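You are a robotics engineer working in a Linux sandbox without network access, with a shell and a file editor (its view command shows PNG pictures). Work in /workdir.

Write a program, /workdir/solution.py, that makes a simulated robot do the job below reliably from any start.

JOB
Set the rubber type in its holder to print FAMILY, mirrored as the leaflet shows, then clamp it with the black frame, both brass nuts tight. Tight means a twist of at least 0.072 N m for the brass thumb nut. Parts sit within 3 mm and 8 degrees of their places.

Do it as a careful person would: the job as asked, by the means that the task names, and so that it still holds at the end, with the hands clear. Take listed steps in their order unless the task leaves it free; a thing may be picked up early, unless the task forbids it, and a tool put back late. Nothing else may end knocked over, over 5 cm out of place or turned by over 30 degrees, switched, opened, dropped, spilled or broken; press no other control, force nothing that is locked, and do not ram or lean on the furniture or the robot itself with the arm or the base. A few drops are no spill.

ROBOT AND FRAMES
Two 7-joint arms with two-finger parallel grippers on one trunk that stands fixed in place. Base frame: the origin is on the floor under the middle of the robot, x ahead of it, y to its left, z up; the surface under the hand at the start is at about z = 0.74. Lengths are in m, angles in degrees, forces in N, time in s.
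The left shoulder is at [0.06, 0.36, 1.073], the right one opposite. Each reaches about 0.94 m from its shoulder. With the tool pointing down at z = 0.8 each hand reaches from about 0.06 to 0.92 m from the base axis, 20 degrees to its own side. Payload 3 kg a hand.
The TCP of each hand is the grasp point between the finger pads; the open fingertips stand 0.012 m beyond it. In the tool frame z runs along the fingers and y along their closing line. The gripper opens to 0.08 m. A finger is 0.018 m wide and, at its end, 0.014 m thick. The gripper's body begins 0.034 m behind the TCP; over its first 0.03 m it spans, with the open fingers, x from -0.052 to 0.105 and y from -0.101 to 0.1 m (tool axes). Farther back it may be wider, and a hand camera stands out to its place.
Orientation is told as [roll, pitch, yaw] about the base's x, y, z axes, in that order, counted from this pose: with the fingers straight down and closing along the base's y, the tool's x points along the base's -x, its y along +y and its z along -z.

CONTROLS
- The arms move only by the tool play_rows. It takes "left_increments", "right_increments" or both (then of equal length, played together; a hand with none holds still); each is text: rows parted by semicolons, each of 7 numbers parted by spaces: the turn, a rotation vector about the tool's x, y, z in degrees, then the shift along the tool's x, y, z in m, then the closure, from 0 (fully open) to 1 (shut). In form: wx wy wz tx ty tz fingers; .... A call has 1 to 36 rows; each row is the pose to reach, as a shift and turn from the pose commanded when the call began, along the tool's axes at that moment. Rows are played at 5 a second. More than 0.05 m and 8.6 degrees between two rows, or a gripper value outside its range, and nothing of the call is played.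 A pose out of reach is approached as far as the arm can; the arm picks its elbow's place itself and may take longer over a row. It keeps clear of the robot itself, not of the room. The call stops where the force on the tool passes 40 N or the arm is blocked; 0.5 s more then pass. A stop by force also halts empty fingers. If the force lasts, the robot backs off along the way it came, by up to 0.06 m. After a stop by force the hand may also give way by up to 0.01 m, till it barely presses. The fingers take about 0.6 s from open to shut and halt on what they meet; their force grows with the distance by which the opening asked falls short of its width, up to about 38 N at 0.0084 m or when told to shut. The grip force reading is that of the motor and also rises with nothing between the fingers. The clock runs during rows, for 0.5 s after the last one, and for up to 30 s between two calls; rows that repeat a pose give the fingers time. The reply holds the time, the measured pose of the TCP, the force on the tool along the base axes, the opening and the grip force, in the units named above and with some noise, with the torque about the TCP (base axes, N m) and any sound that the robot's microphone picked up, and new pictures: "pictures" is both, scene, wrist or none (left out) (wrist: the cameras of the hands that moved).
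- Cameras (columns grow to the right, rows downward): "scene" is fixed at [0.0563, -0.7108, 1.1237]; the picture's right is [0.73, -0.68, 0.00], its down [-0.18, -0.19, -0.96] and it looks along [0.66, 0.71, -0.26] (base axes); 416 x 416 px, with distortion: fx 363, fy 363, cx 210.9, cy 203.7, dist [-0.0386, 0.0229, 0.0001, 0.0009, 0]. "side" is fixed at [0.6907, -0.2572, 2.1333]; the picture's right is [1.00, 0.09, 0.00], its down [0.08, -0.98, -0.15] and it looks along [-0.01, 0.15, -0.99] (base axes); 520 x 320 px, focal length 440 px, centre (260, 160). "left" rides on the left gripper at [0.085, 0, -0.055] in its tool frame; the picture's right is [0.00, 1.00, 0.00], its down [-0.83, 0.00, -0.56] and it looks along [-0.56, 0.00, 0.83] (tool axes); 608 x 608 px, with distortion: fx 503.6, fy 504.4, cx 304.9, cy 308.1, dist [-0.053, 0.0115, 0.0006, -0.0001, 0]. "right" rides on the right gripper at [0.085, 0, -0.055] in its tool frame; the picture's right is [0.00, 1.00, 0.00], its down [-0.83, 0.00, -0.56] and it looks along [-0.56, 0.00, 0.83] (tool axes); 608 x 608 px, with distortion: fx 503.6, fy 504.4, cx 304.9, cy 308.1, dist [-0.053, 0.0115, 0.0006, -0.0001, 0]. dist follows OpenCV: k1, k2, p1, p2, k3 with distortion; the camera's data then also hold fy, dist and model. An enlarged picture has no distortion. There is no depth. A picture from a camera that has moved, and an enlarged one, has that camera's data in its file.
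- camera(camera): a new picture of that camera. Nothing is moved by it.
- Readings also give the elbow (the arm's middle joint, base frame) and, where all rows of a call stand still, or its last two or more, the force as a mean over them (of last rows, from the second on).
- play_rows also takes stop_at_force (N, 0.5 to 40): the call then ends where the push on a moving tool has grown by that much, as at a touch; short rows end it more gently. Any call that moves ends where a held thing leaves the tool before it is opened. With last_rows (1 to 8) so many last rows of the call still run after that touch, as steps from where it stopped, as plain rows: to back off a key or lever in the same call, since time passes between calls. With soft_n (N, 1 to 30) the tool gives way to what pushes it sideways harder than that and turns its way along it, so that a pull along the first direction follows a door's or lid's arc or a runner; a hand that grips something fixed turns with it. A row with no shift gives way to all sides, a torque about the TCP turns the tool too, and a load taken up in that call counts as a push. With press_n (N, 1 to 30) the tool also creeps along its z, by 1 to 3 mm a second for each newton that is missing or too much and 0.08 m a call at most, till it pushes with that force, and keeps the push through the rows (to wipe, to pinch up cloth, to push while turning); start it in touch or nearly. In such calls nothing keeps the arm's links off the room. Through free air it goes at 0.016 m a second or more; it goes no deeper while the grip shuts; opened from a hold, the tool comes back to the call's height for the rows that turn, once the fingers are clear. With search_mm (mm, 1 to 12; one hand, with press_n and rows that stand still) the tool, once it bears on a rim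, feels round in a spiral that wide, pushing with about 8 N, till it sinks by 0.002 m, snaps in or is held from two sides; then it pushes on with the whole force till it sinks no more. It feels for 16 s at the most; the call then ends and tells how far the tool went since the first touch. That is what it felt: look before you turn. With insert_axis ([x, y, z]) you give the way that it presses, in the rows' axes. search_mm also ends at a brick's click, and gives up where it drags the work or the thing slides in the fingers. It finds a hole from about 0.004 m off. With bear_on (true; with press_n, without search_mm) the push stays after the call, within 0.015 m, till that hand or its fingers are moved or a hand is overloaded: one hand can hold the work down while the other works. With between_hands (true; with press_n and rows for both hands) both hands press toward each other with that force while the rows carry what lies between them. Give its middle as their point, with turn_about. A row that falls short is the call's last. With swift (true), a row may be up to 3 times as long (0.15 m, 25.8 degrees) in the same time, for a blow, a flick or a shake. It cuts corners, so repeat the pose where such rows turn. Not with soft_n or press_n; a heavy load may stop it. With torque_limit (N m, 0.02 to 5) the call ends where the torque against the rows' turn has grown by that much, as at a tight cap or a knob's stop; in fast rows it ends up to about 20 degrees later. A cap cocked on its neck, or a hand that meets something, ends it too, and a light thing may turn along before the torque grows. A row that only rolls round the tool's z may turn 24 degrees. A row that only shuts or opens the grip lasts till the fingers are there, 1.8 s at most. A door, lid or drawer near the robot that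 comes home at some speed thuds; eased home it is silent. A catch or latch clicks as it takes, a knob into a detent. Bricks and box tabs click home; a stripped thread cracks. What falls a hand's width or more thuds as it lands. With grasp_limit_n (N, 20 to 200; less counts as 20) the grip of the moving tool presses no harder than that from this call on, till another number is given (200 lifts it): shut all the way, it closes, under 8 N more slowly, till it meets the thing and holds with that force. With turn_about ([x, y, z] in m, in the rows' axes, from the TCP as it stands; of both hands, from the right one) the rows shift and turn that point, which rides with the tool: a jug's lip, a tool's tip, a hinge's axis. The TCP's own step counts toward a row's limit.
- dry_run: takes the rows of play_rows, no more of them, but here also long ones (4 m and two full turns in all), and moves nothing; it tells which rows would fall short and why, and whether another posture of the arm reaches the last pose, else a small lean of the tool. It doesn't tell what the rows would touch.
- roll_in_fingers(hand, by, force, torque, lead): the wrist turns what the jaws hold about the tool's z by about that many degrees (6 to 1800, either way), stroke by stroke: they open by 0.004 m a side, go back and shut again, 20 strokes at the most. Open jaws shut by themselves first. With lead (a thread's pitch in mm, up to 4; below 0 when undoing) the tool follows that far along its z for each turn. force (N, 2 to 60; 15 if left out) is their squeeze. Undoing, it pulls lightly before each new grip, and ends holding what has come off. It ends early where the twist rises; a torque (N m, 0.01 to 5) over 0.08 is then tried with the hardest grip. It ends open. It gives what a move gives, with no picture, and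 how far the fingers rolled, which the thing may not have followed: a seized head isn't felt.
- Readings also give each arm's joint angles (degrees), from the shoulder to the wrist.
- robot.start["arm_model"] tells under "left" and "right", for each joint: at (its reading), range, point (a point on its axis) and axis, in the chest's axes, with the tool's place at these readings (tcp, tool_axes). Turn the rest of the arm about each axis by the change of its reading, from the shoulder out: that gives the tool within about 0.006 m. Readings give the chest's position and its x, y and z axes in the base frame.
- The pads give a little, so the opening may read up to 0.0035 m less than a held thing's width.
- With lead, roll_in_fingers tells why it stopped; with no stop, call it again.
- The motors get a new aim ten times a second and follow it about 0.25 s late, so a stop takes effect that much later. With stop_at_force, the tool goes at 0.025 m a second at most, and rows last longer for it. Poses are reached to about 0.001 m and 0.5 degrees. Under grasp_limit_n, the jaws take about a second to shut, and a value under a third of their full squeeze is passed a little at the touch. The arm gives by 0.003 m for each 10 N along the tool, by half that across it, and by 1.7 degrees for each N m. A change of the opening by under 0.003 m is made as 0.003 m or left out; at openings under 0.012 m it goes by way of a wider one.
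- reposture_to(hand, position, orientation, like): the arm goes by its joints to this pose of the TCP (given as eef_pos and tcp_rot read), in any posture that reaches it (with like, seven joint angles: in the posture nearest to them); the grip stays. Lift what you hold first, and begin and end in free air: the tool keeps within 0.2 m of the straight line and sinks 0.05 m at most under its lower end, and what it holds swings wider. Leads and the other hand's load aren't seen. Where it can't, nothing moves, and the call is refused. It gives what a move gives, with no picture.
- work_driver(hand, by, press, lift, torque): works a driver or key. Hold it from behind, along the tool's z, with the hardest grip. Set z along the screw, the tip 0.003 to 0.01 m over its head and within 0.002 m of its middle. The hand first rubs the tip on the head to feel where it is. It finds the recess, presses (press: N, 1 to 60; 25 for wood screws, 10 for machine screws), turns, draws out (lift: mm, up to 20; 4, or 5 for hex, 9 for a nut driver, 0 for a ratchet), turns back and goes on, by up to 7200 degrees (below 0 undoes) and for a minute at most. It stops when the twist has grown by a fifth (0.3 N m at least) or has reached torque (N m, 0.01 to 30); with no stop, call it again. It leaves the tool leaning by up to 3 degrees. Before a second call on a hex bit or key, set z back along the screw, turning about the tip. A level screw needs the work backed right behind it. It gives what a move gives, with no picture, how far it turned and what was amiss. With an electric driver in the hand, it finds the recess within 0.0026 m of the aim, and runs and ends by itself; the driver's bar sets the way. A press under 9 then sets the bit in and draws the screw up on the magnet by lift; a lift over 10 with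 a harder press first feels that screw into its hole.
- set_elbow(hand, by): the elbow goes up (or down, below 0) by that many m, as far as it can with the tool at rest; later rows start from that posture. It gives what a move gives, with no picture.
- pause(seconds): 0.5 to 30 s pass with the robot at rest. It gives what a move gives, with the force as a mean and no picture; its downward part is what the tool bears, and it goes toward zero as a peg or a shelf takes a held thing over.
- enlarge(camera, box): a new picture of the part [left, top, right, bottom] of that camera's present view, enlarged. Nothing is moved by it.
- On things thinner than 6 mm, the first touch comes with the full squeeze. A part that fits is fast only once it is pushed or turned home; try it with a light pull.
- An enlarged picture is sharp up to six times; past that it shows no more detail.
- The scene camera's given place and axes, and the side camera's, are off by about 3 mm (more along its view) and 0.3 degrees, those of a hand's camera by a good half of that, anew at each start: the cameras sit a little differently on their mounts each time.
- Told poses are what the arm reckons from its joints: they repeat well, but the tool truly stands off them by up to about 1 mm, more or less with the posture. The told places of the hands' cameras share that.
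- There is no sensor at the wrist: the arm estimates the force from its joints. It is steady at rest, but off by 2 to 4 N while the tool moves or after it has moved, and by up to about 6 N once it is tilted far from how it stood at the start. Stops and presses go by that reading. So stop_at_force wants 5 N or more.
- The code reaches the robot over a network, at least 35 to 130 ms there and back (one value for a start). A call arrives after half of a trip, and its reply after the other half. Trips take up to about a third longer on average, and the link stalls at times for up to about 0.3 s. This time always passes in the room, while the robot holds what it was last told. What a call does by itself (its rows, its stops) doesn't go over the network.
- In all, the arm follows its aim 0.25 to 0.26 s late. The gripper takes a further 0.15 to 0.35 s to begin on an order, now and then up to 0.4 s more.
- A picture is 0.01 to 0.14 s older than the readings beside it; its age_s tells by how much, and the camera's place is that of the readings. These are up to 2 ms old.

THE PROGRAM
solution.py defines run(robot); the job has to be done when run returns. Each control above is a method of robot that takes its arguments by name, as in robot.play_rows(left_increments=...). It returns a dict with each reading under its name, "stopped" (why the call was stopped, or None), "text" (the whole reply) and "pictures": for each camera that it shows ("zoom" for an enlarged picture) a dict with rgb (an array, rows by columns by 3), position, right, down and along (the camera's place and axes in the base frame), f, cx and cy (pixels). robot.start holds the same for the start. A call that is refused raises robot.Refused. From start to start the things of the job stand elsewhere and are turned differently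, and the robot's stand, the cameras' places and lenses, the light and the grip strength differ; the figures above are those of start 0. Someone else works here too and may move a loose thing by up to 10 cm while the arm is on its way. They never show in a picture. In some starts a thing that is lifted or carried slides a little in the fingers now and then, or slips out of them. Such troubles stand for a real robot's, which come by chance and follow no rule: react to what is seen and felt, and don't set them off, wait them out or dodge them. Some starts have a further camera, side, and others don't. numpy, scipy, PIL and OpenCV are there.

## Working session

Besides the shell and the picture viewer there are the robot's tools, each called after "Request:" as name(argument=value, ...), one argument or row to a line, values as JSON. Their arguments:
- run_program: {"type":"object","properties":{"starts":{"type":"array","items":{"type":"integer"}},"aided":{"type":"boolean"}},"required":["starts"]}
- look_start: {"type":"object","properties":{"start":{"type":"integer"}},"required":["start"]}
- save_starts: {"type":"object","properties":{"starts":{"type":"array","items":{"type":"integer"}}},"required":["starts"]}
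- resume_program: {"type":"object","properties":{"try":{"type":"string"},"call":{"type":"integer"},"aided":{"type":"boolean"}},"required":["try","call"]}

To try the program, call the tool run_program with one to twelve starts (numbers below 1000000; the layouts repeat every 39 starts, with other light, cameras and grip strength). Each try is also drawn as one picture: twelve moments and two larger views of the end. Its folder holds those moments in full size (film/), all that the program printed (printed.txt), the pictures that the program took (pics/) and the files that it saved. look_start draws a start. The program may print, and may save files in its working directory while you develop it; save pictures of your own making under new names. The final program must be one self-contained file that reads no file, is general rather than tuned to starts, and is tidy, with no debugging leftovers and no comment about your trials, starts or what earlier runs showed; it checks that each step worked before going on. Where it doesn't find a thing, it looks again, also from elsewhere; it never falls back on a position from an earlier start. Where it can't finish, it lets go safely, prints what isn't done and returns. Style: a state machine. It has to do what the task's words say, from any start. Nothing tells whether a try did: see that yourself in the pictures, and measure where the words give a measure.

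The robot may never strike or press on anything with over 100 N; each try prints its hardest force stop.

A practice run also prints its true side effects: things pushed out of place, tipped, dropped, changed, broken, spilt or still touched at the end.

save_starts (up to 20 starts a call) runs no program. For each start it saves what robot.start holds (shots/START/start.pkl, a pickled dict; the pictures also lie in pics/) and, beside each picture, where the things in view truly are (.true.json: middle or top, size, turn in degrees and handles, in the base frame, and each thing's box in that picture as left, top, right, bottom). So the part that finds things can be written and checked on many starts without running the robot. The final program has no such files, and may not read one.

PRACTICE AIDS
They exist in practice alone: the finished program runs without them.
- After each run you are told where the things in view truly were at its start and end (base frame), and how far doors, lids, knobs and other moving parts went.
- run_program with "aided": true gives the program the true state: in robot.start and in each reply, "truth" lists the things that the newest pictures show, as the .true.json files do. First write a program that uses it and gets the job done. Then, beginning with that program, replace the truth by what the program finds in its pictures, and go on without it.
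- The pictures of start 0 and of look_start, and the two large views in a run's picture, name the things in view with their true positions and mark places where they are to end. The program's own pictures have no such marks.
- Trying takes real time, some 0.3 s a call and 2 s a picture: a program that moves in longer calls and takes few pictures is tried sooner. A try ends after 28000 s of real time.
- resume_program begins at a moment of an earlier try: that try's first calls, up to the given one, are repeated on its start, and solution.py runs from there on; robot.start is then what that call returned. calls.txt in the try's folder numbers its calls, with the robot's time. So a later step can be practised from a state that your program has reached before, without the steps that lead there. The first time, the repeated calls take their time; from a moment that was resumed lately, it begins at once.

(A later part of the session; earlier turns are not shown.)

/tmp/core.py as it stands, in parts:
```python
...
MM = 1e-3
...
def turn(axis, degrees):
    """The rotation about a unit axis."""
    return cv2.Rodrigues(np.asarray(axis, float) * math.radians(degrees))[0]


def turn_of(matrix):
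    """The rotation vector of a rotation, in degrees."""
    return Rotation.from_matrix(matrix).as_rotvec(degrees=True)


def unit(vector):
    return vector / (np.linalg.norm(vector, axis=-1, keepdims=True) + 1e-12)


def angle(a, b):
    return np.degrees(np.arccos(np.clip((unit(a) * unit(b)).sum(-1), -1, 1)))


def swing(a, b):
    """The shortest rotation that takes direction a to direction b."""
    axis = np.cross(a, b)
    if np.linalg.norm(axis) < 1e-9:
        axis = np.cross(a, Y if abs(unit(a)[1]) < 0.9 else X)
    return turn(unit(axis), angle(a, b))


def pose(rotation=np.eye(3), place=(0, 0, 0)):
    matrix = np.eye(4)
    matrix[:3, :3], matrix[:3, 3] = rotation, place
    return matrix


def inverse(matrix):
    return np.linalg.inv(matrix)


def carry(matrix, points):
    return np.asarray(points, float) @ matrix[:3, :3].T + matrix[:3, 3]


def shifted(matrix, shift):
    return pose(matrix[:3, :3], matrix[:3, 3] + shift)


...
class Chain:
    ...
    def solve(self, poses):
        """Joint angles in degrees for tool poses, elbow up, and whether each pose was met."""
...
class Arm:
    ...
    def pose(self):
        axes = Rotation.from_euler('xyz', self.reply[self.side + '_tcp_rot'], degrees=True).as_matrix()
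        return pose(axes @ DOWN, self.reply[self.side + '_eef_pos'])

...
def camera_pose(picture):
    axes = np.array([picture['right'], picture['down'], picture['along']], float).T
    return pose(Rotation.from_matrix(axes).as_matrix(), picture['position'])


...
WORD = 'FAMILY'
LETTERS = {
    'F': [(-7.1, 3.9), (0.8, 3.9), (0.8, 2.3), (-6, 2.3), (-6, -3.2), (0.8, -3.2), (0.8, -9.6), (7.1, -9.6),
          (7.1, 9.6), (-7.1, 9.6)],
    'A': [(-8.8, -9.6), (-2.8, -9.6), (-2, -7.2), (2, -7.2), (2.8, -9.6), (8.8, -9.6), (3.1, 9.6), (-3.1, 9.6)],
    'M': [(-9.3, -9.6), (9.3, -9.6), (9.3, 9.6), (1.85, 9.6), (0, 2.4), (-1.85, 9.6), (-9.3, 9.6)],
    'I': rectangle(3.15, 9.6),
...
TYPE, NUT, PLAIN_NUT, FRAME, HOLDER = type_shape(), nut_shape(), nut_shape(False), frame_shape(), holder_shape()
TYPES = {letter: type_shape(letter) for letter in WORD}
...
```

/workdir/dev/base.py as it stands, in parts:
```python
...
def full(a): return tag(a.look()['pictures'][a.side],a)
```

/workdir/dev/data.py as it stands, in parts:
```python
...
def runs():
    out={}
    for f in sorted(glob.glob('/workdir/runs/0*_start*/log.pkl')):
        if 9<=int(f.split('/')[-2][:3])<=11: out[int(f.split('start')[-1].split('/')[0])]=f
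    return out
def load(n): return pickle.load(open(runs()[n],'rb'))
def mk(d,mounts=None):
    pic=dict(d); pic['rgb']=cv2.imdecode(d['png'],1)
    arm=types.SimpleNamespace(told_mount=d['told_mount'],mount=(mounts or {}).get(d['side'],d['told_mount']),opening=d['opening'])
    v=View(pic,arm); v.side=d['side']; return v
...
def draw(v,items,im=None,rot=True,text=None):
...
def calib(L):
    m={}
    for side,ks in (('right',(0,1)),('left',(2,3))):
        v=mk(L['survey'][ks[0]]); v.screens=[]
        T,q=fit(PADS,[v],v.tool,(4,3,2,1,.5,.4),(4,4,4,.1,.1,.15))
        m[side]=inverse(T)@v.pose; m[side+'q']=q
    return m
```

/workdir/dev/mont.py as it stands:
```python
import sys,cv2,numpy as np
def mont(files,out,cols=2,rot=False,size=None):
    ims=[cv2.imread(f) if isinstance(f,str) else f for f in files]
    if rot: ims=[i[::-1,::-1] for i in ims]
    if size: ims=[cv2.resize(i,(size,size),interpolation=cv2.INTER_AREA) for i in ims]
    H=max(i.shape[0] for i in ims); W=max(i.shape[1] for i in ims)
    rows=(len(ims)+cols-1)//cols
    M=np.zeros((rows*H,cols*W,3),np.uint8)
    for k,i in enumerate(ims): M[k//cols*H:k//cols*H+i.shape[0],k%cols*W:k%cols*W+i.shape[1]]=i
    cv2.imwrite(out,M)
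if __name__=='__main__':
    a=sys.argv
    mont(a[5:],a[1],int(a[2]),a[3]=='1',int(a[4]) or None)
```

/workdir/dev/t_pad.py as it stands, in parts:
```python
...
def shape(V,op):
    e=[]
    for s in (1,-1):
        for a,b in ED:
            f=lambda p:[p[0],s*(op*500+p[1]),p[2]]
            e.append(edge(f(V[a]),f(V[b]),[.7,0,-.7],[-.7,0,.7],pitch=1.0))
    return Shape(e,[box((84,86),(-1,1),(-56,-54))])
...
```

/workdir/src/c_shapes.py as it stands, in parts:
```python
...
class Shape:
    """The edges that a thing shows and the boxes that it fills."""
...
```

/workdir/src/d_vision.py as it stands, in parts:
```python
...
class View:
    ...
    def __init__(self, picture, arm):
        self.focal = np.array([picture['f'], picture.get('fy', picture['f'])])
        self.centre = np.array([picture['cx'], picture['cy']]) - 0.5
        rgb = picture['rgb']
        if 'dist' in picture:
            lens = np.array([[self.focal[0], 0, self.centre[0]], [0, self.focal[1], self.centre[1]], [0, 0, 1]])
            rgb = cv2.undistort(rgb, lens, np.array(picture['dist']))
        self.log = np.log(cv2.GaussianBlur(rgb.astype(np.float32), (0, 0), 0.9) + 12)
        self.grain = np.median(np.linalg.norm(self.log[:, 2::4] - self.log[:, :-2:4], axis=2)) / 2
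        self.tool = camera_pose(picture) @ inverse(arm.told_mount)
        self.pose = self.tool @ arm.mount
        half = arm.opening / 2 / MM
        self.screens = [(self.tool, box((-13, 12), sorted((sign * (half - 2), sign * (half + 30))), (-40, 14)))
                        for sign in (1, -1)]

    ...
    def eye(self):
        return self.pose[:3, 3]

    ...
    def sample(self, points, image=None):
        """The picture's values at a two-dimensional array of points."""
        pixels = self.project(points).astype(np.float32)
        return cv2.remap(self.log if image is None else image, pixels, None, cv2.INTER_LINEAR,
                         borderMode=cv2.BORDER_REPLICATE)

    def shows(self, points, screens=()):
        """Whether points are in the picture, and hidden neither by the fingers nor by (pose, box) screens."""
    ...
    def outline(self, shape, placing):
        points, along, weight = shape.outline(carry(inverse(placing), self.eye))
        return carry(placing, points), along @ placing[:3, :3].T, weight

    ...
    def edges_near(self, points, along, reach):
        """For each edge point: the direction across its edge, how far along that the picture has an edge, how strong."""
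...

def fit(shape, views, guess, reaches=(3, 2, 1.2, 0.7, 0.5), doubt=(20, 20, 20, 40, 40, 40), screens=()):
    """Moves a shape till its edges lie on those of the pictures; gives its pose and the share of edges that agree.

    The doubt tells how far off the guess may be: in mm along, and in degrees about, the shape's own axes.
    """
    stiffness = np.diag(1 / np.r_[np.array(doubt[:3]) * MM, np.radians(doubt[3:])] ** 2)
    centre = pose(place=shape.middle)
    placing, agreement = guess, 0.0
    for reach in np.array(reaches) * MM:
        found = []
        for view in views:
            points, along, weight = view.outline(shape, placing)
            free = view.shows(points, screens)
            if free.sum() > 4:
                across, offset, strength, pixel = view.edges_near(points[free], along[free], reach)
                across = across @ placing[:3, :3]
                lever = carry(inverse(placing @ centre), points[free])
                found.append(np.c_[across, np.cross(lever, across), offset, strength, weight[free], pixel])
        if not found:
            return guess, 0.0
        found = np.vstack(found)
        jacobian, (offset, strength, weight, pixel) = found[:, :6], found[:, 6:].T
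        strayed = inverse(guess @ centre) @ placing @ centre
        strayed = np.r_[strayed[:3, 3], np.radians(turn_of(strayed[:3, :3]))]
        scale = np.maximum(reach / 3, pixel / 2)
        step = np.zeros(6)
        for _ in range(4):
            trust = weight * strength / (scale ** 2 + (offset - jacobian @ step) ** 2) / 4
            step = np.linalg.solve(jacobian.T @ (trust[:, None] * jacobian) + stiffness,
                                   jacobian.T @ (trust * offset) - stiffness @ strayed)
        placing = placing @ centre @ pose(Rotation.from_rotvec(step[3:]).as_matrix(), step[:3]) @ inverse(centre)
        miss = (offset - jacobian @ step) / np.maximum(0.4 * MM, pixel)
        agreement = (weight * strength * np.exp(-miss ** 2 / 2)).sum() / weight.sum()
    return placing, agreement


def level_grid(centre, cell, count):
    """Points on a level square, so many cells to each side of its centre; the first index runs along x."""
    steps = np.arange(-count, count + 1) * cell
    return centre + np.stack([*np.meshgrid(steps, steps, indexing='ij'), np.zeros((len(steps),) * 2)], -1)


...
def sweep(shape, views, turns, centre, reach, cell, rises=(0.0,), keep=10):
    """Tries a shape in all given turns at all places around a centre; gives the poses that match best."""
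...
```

```bash
cd /workdir/dev; python3 - <<'E'
p='/workdir/src/d_vision.py'; s=open(p).read()
a=s.index('def fit('); b=s.index('def level_grid')
s=s[:a]+'''def fit(shape, views, guess, reaches=(3, 2, 1.2, 0.7, 0.5), doubt=(20, 20, 20, 40, 40, 40), screens=()):
    """Moves a shape till its edges lie on those of the pictures; gives its pose and the share of edges that agree.

    The doubt tells how far off the guess may be: in mm along, and in degrees about, the shape's own axes.
    Several pictures need not agree exactly: each may see the shape a little shifted.
    """
    slack = np.full(3 * len(views), 0.6 if len(views) > 1 else 0.001)
    stiffness = np.diag(1 / np.r_[np.array(doubt[:3]) * MM, np.radians(doubt[3:]), slack * MM] ** 2)
    centre = pose(place=shape.middle)
    placing, shifts, agreement = guess, np.zeros((len(views), 3)), 0.0
    for reach in np.array(reaches) * MM:
        found = []
        for index, view in enumerate(views):
            seen = shifted(placing, shifts[index])
            points, along, weight = view.outline(shape, seen)
            free = view.shows(points, screens)
            if free.sum() > 4:
                across, offset, strength, pixel = view.edges_near(points[free], along[free], reach)
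                local, lever = across @ placing[:3, :3], carry(inverse(seen @ centre), points[free])
                own = np.kron(np.eye(len(views))[index], across)
                found.append(np.c_[local, np.cross(lever, local), own, offset, strength, weight[free], pixel])
        if not found:
            return guess, 0.0
        found = np.vstack(found)
        jacobian, (offset, strength, weight, pixel) = found[:, :-4], found[:, -4:].T
        strayed = inverse(guess @ centre) @ placing @ centre
        strayed = np.r_[strayed[:3, 3], np.radians(turn_of(strayed[:3, :3])), shifts.ravel()]
        scale = np.maximum(reach / 3, pixel / 2)
        step = np.zeros(len(strayed))
        for _ in range(4):
            trust = weight * strength / (scale ** 2 + (offset - jacobian @ step) ** 2) / 4
            step = np.linalg.solve(jacobian.T @ (trust[:, None] * jacobian) + stiffness,
                                   jacobian.T @ (trust * offset) - stiffness @ strayed)
        placing = placing @ centre @ pose(Rotation.from_rotvec(step[3:6]).as_matrix(), step[:3]) @ inverse(centre)
        shifts += step[6:].reshape(-1, 3)
        miss = (offset - jacobian @ step) / np.maximum(0.4 * MM, pixel)
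        agreement = (weight * strength * np.exp(-miss ** 2 / 2)).sum() / weight.sum()
    return placing, agreement


'''+s[b:]
open(p,'w').write(s)
E
cat > /workdir/src/e_parts.py <<'E'

def ring_of_ups(tilt, count):
    """Directions in a part's own frame that may point up, for half of the way round."""
    return [turn(Z, 180 * k / count) @ turn(Y, tilt) @ Z for k in range(count)]


def turns_for(ups, step):
    """All turns that bring one of these directions of a part up."""
    return [turn(Z, yaw) @ swing(up, Z) for up in ups for yaw in range(0, 180 if abs(up[2]) > 0.99 else 360, step)]


USUAL_TYPE_TURNS = turns_for([Z, X, turn(X, -101) @ Z], 8) + turns_for(ring_of_ups(17, 3) + ring_of_ups(31, 5), 12)
OTHER_TYPE_TURNS = turns_for([up for tilt in range(45, 180, 15) for up in ring_of_ups(tilt, round(11 * math.sin(math.radians(tilt))))] + [-Z], 15)
NUT_TURNS = [np.eye(3)] + [turn(Z, yaw) @ turn(Y, tilt) for tilt in (18, 36, 54, 72, 90) for yaw in range(0, 360, 15)]
HALF_TURN = pose(turn(Z, 180))


def redness(view):
    """Where a picture has the red of the letters, from 0 to 1."""
    red, green, blue = view.log.transpose(2, 0, 1)
    return np.clip((red - green - 0.45) / 0.2, 0, 1) * np.clip((0.55 - (green - blue) / np.maximum(red - green, 0.1)) / 0.2, 0, 1)


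def read_letter(views, placing):
    """The letter on a piece of type, the piece's pose with that letter upright, and how well the red fits."""
    grid = level_grid(np.array([0, 0, 30.2 * MM]), 0.5 * MM, 26)
    facing = [unit(view.eye - placing[:3, 3]) @ placing[:3, 2] for view in views]
    reds = [view.sample(carry(placing, grid), view.red) * weight for view, weight in zip(views, facing) if weight > 0.25]
    if not reds:
        return None, placing, 0.0
    seen = sum(reds) / sum(weight for weight in facing if weight > 0.25)
    matches = []
    for letter, corners in LETTERS.items():
        mask = np.zeros(seen.shape, np.float32)
        cv2.fillPoly(mask, [np.round((np.array(corners)[:, ::-1] * 2 + 26) * 16).astype(np.int32)], 1.0, shift=4)
        for drawn, flip in ((mask, np.eye(4)), (mask[::-1, ::-1], HALF_TURN)):
            matches.append((np.minimum(drawn, seen).sum() / np.maximum(drawn, seen).sum(), letter, placing @ flip))
    match, letter, placing = max(matches, key=lambda entry: entry[0])
    return letter, placing, match
E
python3 - <<'E'
p='/workdir/src/d_vision.py'; s=open(p).read()
s=s.replace("""        self.tool = camera_pose(picture)""","""        self.red = redness(self)
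        self.tool = camera_pose(picture)""")
open(p,'w').write(s)
E
cat > t_part.py <<'E'
from data import *
ims=[]
ns=[int(a) for a in sys.argv[1:]] or list(runs())
print(len(USUAL_TYPE_TURNS),len(OTHER_TYPE_TURNS))
for n in ns:
    L=load(n); m=calib(L)
    for p in L['parts']:
        tr=p['truth']
        if 'nut' in tr['name']: continue
        vs=[mk(d,m) for d in p['views']]
        t=time.time()
        c=sweep(TYPE,vs,USUAL_TYPE_TURNS,p['P']+[0,0,0.002],0.012,1.2*MM,np.arange(-12,9.1,3)*MM,keep=14)
        t1=time.time()-t
        R=[]
        for k,T in enumerate(c):
            T,q=fit(TYPE,vs,T)
            l,T,mt=read_letter(vs,T)
            R.append((q,k,l,mt,T))
        R.sort(key=lambda e:-e[0]-0.3*e[3])
        q,k,l,mt,T=R[0]
        q2=0
        if l: T,q2=fit(TYPES[l],vs,T,(1,.7,.5,.5))
        err=(carry(T,TYPE.middle)-tr['centre'])*1000
        other=[r for r in R if angle(r[4][:3,2],T[:3,2])>10 or abs(r[4][:3,0]@T[:3,0])<0.95]
        tilt=angle(T[:3,2],Z); yaw=np.degrees(np.arctan2(T[1,0],T[0,0]))
        bad=abs(tilt-tr['tilt'])>3 or np.linalg.norm(err)>3.5 or (l and l.lower()!=tr['name'][-1])
        print(n,tr['name'][-1],l,f'q{q:.2f} q2 {q2:.2f} m{mt:.2f} rank{min(r[1] for r in R if not any(r is o for o in other))} 2nd',(f'{other[0][0]:.2f}/{other[0][3]:.2f}' if other else '-'),err.round(1),f"tilt {tilt:.1f}/{tr['tilt']} yaw {yaw:.0f}/{tr['yaw']}",f'{t1:.1f} {time.time()-t:.1f}','BAD' if bad else '')
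        if bad: ims+=[draw(v,[(TYPES[l] if l else TYPE,T,(0,255,0))],text=f'{n}') for v in vs]
if ims: mont(ims[:16],'/tmp/m.png',4,size=420)
E
python3 t_part.py 25 1 4 15
```

```text
353 1860
25 a A q0.73 q2 0.75 m0.74 rank0 2nd 0.63/0.63 [ 0.4  0.8 -0.6] tilt 0.4/0 yaw 1/1.0 0.7 0.9 
25 i I q0.91 q2 0.76 m0.72 rank2 2nd 0.57/0.33 [0.  1.4 0. ] tilt 17.5/18 yaw 91/91.0 0.7 1.0 
25 y Y q0.93 q2 0.82 m0.75 rank0 2nd 0.63/0.69 [0.5 1.4 0.2] tilt 1.0/0 yaw -145/-144.0 0.7 1.0 
25 f None q0.91 q2 0.00 m0.00 rank0 2nd 0.45/0.00 [ 0.7  0.5 -0.8] tilt 89.6/90 yaw -172/145.0 0.7 0.9 
25 m M q0.83 q2 0.88 m0.83 rank0 2nd 0.58/0.84 [-0.   0.  -0.2] tilt 32.3/33 yaw -7/-7.0 0.7 0.9 
25 l L q0.82 q2 0.88 m0.84 rank0 2nd 0.55/0.67 [ 0.   0.3 -1.1] tilt 0.1/0 yaw -87/-87.0 0.8 1.0 
1 a A q0.93 q2 0.93 m0.87 rank0 2nd 0.57/0.62 [-0.6  0.7 -0. ] tilt 0.4/0 yaw 70/70.0 0.7 0.9 
1 f F q0.84 q2 0.87 m0.85 rank0 2nd 0.59/0.56 [-0.   0.3 -1.2] tilt 0.1/0 yaw 174/174.0 0.7 1.0 
1 m M q0.78 q2 0.80 m0.86 rank0 2nd 0.61/0.85 [ 0.3  0.1 -2. ] tilt 1.5/0 yaw -3/-3.0 0.7 0.9 
1 i None q0.90 q2 0.00 m0.00 rank0 2nd 0.54/0.00 [ 0.3 -0.6 -0.7] tilt 89.7/90 yaw -137/-18.0 0.7 0.9 
1 l L q0.86 q2 0.71 m0.72 rank0 2nd 0.64/0.46 [-0.7 -0.5 -1.2] tilt 0.3/0 yaw -135/-135.0 0.7 0.9 
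1 y None q0.91 q2 0.00 m0.00 rank0 2nd 0.53/0.00 [-0.2  0.4 -0.8] tilt 89.8/90 yaw 160/-3.0 0.7 1.0 
4 a A q0.92 q2 0.93 m0.91 rank0 2nd 0.62/0.60 [-0.7  1.2  0.8] tilt 0.4/0 yaw 105/105.0 0.7 0.9 
4 i None q0.92 q2 0.00 m0.00 rank0 2nd 0.58/0.00 [-0.2  1.5  0.5] tilt 90.3/90 yaw -99/-31.0 0.7 0.9 
4 y Y q0.93 q2 0.92 m0.89 rank0 2nd 0.58/0.78 [-0.9  1.3  1.3] tilt 0.3/0 yaw -53/-54.0 0.7 0.9 
4 f F q0.86 q2 0.84 m0.87 rank0 2nd 0.67/0.58 [ 1.5 -0.2 -1.9] tilt 1.7/0 yaw 46/46.0 0.7 0.9 
4 m None q0.92 q2 0.00 m0.00 rank0 2nd 0.63/0.01 [ 0.4 -0.5  0.5] tilt 100.6/101 yaw -180/180.0 0.7 0.9 
4 l L q0.90 q2 0.93 m0.88 rank0 2nd 0.58/0.65 [0.4 0.1 0.1] tilt 0.3/0 yaw -21/-20.0 0.7 0.9 
15 f F q0.85 q2 0.86 m0.77 rank0 2nd 0.52/0.81 [ 0.6 -0.7 -0.6] tilt 17.5/18 yaw -99/-99.0 0.8 1.0 
15 a A q0.90 q2 0.93 m0.90 rank0 2nd 0.57/0.62 [ 1.1 -1.5 -0.3] tilt 21.4/21 yaw 165/165.0 0.7 1.1 
15 i I q0.90 q2 0.89 m0.79 rank0 2nd 0.52/0.48 [ 1.4 -1.7 -0.8] tilt 19.5/20 yaw 138/-42.0 0.9 1.4 
15 m M q0.90 q2 0.90 m0.88 rank0 2nd 0.58/0.79 [-0.  -0.5 -0.3] tilt 24.8/25 yaw 40/40.0 0.7 1.0 
15 l L q0.95 q2 0.94 m0.89 rank0 2nd 0.52/0.50 [-0.3  0.4 -0.2] tilt 0.5/0 yaw 29/29.0 0.7 0.9 
15 y Y q0.86 q2 0.87 m0.82 rank0 2nd 0.52/0.53 [-0.   0.2 -0.5] tilt 16.4/17 yaw -132/-132.0 0.7 1.0 
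```

```bash
cd /workdir/dev; python3 t_part.py 0 3 5 9 10 14 19 21 22 23 | cut -c1-110
```

```text
353 1860
0 a A q0.89 q2 0.89 m0.82 rank0 2nd 0.62/0.69 [-0.4  0.6 -0. ] tilt 17.8/18 yaw 35/35.0 0.7 1.0 
0 i I q0.92 q2 0.89 m0.82 rank0 2nd 0.52/0.52 [-1.1  0.8  1.2] tilt 0.4/0 yaw 57/57.0 0.7 1.0 
0 y Y q0.90 q2 0.91 m0.70 rank0 2nd 0.55/0.47 [ 0.1  0.3 -0.3] tilt 25.1/26 yaw 72/72.0 0.7 1.0 
0 f F q0.74 q2 0.64 m0.72 rank0 2nd 0.55/0.66 [ 1.1 -0.1 -4.4] tilt 2.5/0 yaw 15/15.0 0.7 0.9 BAD
0 m M q0.92 q2 0.92 m0.87 rank0 2nd 0.53/0.83 [ 0.3 -0.9 -1. ] tilt 0.2/0 yaw 94/94.0 0.7 0.9 
0 l L q0.92 q2 0.92 m0.81 rank0 2nd 0.62/0.47 [-0.5 -0.4 -0.6] tilt 0.1/0 yaw -87/-87.0 0.7 0.9 
3 a A q0.88 q2 0.92 m0.83 rank0 2nd 0.60/0.71 [ 0.6  0.4 -0.8] tilt 0.1/0 yaw -179/-179.0 0.7 0.9 
3 i None q0.91 q2 0.00 m0.00 rank0 2nd 0.52/0.00 [ 0.8  0.2 -0.6] tilt 89.6/90 yaw 170/-144.0 0.7 0.9 
3 y Y q0.87 q2 0.89 m0.74 rank0 2nd 0.60/0.60 [ 0.4  0.6 -0.4] tilt 0.2/0 yaw -111/-111.0 0.7 1.0 
3 f F q0.94 q2 0.95 m0.93 rank0 2nd 0.53/0.59 [-1.3  0.3 -0.6] tilt 0.2/0 yaw 26/26.0 0.7 0.9 
3 m M q0.91 q2 0.92 m0.60 rank0 2nd 0.58/0.04 [-1.  -0.7 -0.2] tilt 89.3/90 yaw -140/85.0 0.7 0.9 
3 l L q0.93 q2 0.94 m0.92 rank0 2nd 0.61/0.54 [-1.   0.3 -0.6] tilt 0.1/0 yaw -96/-96.0 0.7 1.0 
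5 a None q0.91 q2 0.00 m0.00 rank0 2nd 0.53/0.00 [ 0.6  0.5 -0.9] tilt 90.1/90 yaw -131/132.0 0.7 0.9 
5 i I q0.91 q2 0.91 m0.74 rank0 2nd 0.53/0.70 [ 0.1  0.5 -0.9] tilt 0.3/0 yaw 169/-10.0 0.8 1.1 
5 y Y q0.93 q2 0.85 m0.82 rank0 2nd 0.65/0.62 [-0.4  0.9 -0.4] tilt 0.8/0 yaw -124/-124.0 0.9 1.2 
5 f F q0.78 q2 0.93 m0.84 rank0 2nd 0.60/0.72 [0.1 0.3 0.1] tilt 0.7/0 yaw -54/-54.0 0.9 1.2 
5 m M q0.88 q2 0.89 m0.87 rank0 2nd 0.62/0.78 [ 0.3 -0.1 -0.3] tilt 0.2/0 yaw 142/142.0 0.9 1.2 
5 l L q0.91 q2 0.91 m0.81 rank0 2nd 0.53/0.58 [ 0.2 -0.2 -0.2] tilt 19.2/20 yaw 157/156.0 0.9 1.2 
9 a A q0.91 q2 0.92 m0.85 rank0 2nd 0.58/0.55 [-0.9  0.1  0.4] tilt 0.3/0 yaw 140/141.0 0.9 1.2 
9 i I q0.87 q2 0.88 m0.80 rank0 2nd 0.61/0.69 [-0.3 -0.1 -0.1] tilt 0.5/0 yaw 10/9.0 0.9 1.2 
9 y Y q0.87 q2 0.86 m0.79 rank0 2nd 0.55/0.69 [-0.5 -0.1  0.1] tilt 0.8/0 yaw 8/7.0 0.9 1.2 
9 f F q0.89 q2 0.89 m0.76 rank0 2nd 0.63/0.65 [-0.5  1.1 -0.7] tilt 18.5/19 yaw 54/54.0 0.9 1.2 
9 m M q0.87 q2 0.88 m0.87 rank0 2nd 0.56/0.82 [-0.7  1.1  0.1] tilt 0.7/0 yaw -11/-10.0 0.9 1.3 
9 l L q0.84 q2 0.80 m0.82 rank0 2nd 0.55/0.77 [-0.1  0.9 -1.7] tilt 1.9/0 yaw 66/66.0 0.9 1.2 
10 a A q0.90 q2 0.91 m0.95 rank0 2nd 0.56/0.64 [-1.2 -0.8 -0.1] tilt 0.5/0 yaw -71/-71.0 0.9 1.2 
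10 i I q0.91 q2 0.91 m0.89 rank0 2nd 0.47/0.40 [-1.  -1.1 -0.7] tilt 0.2/0 yaw 95/-85.0 0.9 1.3 
10 y Y q0.91 q2 0.90 m0.94 rank0 2nd 0.64/0.56 [-1.2 -1.  -0.2] tilt 0.2/0 yaw 142/142.0 0.9 1.2 
10 f F q0.93 q2 0.93 m0.81 rank0 2nd 0.57/0.53 [-0.2  0.6 -0.9] tilt 0.2/0 yaw -101/-101.0 0.9 1.2 
10 m M q0.87 q2 0.87 m0.86 rank0 2nd 0.56/0.84 [-0.5 -0.1 -0. ] tilt 18.4/19 yaw -172/-173.0 0.9 1.2 
10 l L q0.93 q2 0.92 m0.82 rank0 2nd 0.70/0.51 [-0.2  0.5 -0.6] tilt 0.6/0 yaw 153/152.0 0.9 1.2 
14 a A q0.95 q2 0.95 m0.82 rank0 2nd 0.65/0.68 [-0.5 -0.6  1. ] tilt 0.5/0 yaw -134/-133.0 0.9 1.2 
14 i I q0.92 q2 0.92 m0.74 rank1 2nd 0.55/0.47 [ 0.5 -1.  -0.5] tilt 29.5/30 yaw 83/83.0 0.9 1.3 
14 y Y q0.92 q2 0.91 m0.83 rank0 2nd 0.56/0.56 [-0.3 -0.7  0.5] tilt 0.3/0 yaw 16/16.0 0.9 1.2 
14 f F q0.92 q2 0.90 m0.82 rank0 2nd 0.46/0.72 [-0.  -0.4  0.1] tilt 0.3/0 yaw -87/-87.0 0.9 1.3 
14 m M q0.84 q2 0.83 m0.86 rank0 2nd 0.56/0.86 [ 0.6 -0.4 -0.6] tilt 1.8/0 yaw 177/177.0 0.9 1.3 
14 l L q0.91 q2 0.91 m0.73 rank3 2nd 0.57/0.65 [ 1.  -0.2 -0.7] tilt 90.0/90 yaw -131/132.0 0.9 1.2 
19 a A q0.87 q2 0.91 m0.86 rank0 2nd 0.65/0.60 [-0.3 -0.1 -2.3] tilt 0.1/0 yaw 153/153.0 0.9 1.2 
19 i I q0.92 q2 0.93 m0.87 rank0 2nd 0.50/0.78 [-0.5 -0.5 -2.6] tilt 0.2/0 yaw 25/-155.0 0.9 1.2 
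19 y Y q0.92 q2 0.90 m0.77 rank0 2nd 0.57/0.62 [-0.7 -0.2 -1.7] tilt 0.2/0 yaw -69/-69.0 0.9 1.2 
19 f F q0.91 q2 0.92 m0.86 rank0 2nd 0.60/0.54 [-0.2  0.2 -0. ] tilt 0.3/0 yaw 30/31.0 0.9 1.2 
19 m None q0.91 q2 0.00 m0.00 rank0 2nd 0.56/0.02 [ 0.1  0.  -0.3] tilt 89.6/90 yaw -169/-114.0 0.9 1.2 
19 l L q0.87 q2 0.90 m0.83 rank0 2nd 0.55/0.46 [-0.4  0.2  0.1] tilt 0.7/0 yaw -170/-170.0 0.9 1.3 
21 a A q0.90 q2 0.89 m0.79 rank0 2nd 0.63/0.82 [-0.7 -0.9 -1.4] tilt 1.1/0 yaw 136/136.0 0.9 1.2 
21 i I q0.91 q2 0.91 m0.81 rank0 2nd 0.54/0.73 [-0.9 -0.9 -1. ] tilt 0.5/0 yaw 20/20.0 0.9 1.3 
21 y Y q0.87 q2 0.87 m0.82 rank0 2nd 0.62/0.65 [-0.5 -0.7 -1.8] tilt 0.6/0 yaw 176/176.0 0.9 1.3 
21 f F q0.91 q2 0.92 m0.81 rank0 2nd 0.62/0.63 [-0.6  0.4 -1. ] tilt 0.1/0 yaw -155/-155.0 0.9 1.2 
21 m M q0.84 q2 0.82 m0.88 rank0 2nd 0.54/0.86 [-0.3  0.4 -1.7] tilt 1.9/0 yaw -175/-175.0 0.9 1.3 
21 l L q0.88 q2 0.89 m0.84 rank0 2nd 0.62/0.50 [-0.9  0.4 -0.8] tilt 0.2/0 yaw -37/-37.0 0.9 1.2 
22 a A q0.91 q2 0.92 m0.86 rank0 2nd 0.57/0.56 [-0.6  0.6 -0.2] tilt 0.4/0 yaw 105/104.0 0.9 1.2 
22 i I q0.93 q2 0.84 m0.87 rank0 2nd 0.57/0.35 [-1.1  0.6  0.3] tilt 1.0/0 yaw 61/-119.0 0.9 1.2 
22 y Y q0.91 q2 0.89 m0.83 rank0 2nd 0.56/0.52 [-1.   0.8  0.3] tilt 0.3/0 yaw 74/74.0 0.9 1.3 
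22 f F q0.86 q2 0.91 m0.83 rank0 2nd 0.56/0.60 [-0.1  0.6  0.1] tilt 0.8/0 yaw 92/92.0 0.9 1.3 
22 m M q0.91 q2 0.92 m0.90 rank0 2nd 0.50/0.86 [ 0.5  0.6 -0.6] tilt 0.3/0 yaw 97/97.0 0.9 1.3 
22 l L q0.87 q2 0.89 m0.87 rank0 2nd 0.50/0.52 [ 0.7  0.5 -0.8] tilt 0.1/0 yaw -173/-173.0 0.9 1.3 
23 a A q0.84 q2 0.86 m0.87 rank1 2nd 0.53/0.57 [-1.  -0.9  0.1] tilt 19.5/20 yaw -28/-27.0 0.9 1.3 
23 i None q0.92 q2 0.00 m0.00 rank0 2nd 0.52/0.00 [-0.3 -1.3 -0. ] tilt 89.7/90 yaw 137/13.0 0.9 1.2 
23 y Y q0.90 q2 0.89 m0.90 rank0 2nd 0.56/0.52 [-0.6 -0.5  0.2] tilt 0.2/0 yaw -102/-102.0 0.9 1.3 
23 f F q0.94 q2 0.94 m0.85 rank0 2nd 0.56/0.69 [ 0.1  0.4 -0.3] tilt 0.6/0 yaw -32/-32.0 0.9 1.2 
23 m M q0.93 q2 0.93 m0.92 rank0 2nd 0.57/0.86 [ 0.2  0.3 -0.6] tilt 0.3/0 yaw -88/-88.0 0.9 1.1 
23 l L q0.89 q2 0.92 m0.83 rank0 2nd 0.65/0.49 [-0.5  0.1  0.1] tilt 0.5/0 yaw -168/-169.0 0.7 1.0 
```

```bash
cd /workdir/dev; cat > t_part2.py <<'E'
from data import *
res=[]
for n in runs():
    L=load(n); m=calib(L)
    for ip,p in enumerate(L['parts']):
        tr=p['truth']
        if 'nut' in tr['name'] or tr['tilt']>60: continue
        vs=[mk(d,m) for d in p['views']]
        c=sweep(TYPE,vs,USUAL_TYPE_TURNS,p['P']+[0,0,0.002],0.012,1.2*MM,np.arange(-12,9.1,3)*MM,keep=5)
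        T,q=max((fit(TYPE,vs,T) for T in c),key=lambda e:e[1])
        l,T,mt=read_letter(vs,T)
        if tr['tilt']==0: T=pose(swing(T[:3,2],Z)@T[:3,:3],T[:3,3]); T,q=fit(TYPES[l],vs,T,(1.5,1,.7,.5,.5),(5,5,5,.2,.2,5))
        else: T,q=fit(TYPES[l],vs,T,(1.5,1,.7,.5,.5))
        res.append((n,ip,l,T,q))
pickle.dump(res,open('/tmp/blk.pkl','wb'))
E
python3 t_part2.py; cat > t_part3.py <<'E'
from data import *
res=pickle.load(open('/tmp/blk.pkl','rb'))
acc={}; last=None; st={}
for n,ip,l,T,q in res:
    if n!=last: L=load(n); m=calib(L); last=n
    if q<0.86: continue
    for d in L['parts'][ip]['views']:
        v=mk(d,m); U,_=fit(TYPES[l],[v],T,(.7,.5,.5),(.5,.5,.5,.05,.05,.05))
        g=level_grid(np.array([0,0,31*MM]),0.05*MM,260)
        acc.setdefault(l,[]).append(np.exp(v.sample(carry(U,g)))/np.exp(v.log).mean()*110)
        S=TYPES[l]; eye=carry(inverse(U),v.eye)
        for i0 in range(1):
            E=S.edges
            idx=np.arange(len(E)); S2=Shape([np.c_[E[:,:13],idx+1,(idx+1)*(E[:,14]>0)]],S.solids,S.cores)
            P,al,w=S2.outline(eye); ac,off,s,px=v.edges_near(carry(U,P),al@U[:3,:3].T,0.6*MM); ac=ac@U[:3,:3]
            for k,a,o,ss,p in zip((w-1).round().astype(int),ac,off,s,P):
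                e=E[k]; si=unit(eye-p); both=(si@e[6:9]>0)&(si@e[9:12]>0)
                sg=np.sign(a@(e[6:9]+e[9:12]))
                key=(round(e[2]*1000,1) if abs(e[5])<0.5 else ('post',bool(e[2]>0.0065)),'x' if abs(e[9])>.99 else 'y' if abs(e[10])>.99 else 'o',bool(both))
                st.setdefault(key,[]).append((o*sg*1000,ss))
for k in sorted(st,key=str):
    a=np.array(st[k]); print(k,len(a),'med',np.median(a[:,0]).round(2),'mad',np.median(abs(a[:,0]-np.median(a[:,0]))).round(2),'str',a[:,1].mean().round(2))
ims=[]
for l in WORD:
    im=np.clip(np.median(acc[l],0),0,255).astype(np.uint8)[...,::-1].transpose(1,0,2)[::-1].copy()
    cv2.polylines(im,[np.round(np.array(LETTERS[l])*[20,-20]+260).astype(np.int32)],True,(0,255,0),1); ims.append(im)
mont(ims,'/tmp/m.png',3)
E
python3 t_part3.py
```

```text
(('post', False), 'y', False) 458 med 0.03 mad 0.09 str 0.96
(('post', False), 'y', True) 202 med 0.02 mad 0.15 str 0.94
(('post', True), 'y', False) 1644 med 0.0 mad 0.08 str 0.94
(('post', True), 'y', True) 741 med 0.07 mad 0.2 str 0.88
(np.float64(0.7), 'x', False) 1229 med 0.0 mad 0.08 str 0.96
(np.float64(0.7), 'y', False) 721 med 0.0 mad 0.09 str 0.95
(np.float64(27.7), 'x', False) 1052 med 0.05 mad 0.07 str 0.95
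(np.float64(27.7), 'y', False) 966 med -0.09 mad 0.09 str 0.93
(np.float64(28.9), 'x', False) 959 med 0.0 mad 0.07 str 0.95
(np.float64(28.9), 'x', True) 857 med 0.04 mad 0.08 str 0.98
(np.float64(28.9), 'y', False) 980 med 0.09 mad 0.11 str 0.94
(np.float64(28.9), 'y', True) 811 med 0.14 mad 0.12 str 0.96
(np.float64(29.0), 'o', False) 319 med -0.15 mad 0.12 str 0.97
(np.float64(29.0), 'x', False) 568 med -0.07 mad 0.07 str 0.97
(np.float64(29.0), 'y', False) 468 med -0.13 mad 0.09 str 0.99
(np.float64(30.7), 'o', False) 363 med -0.02 mad 0.1 str 0.97
(np.float64(30.7), 'x', False) 594 med -0.01 mad 0.05 str 0.96
(np.float64(30.7), 'y', False) 626 med -0.0 mad 0.05 str 0.97
(np.float64(5.8), 'x', False) 323 med 0.01 mad 0.12 str 0.91
(np.float64(5.8), 'x', True) 1331 med 0.03 mad 0.13 str 0.95
(np.float64(5.8), 'y', False) 376 med 0.01 mad 0.12 str 0.87
(np.float64(5.8), 'y', True) 784 med 0.05 mad 0.19 str 0.98
```

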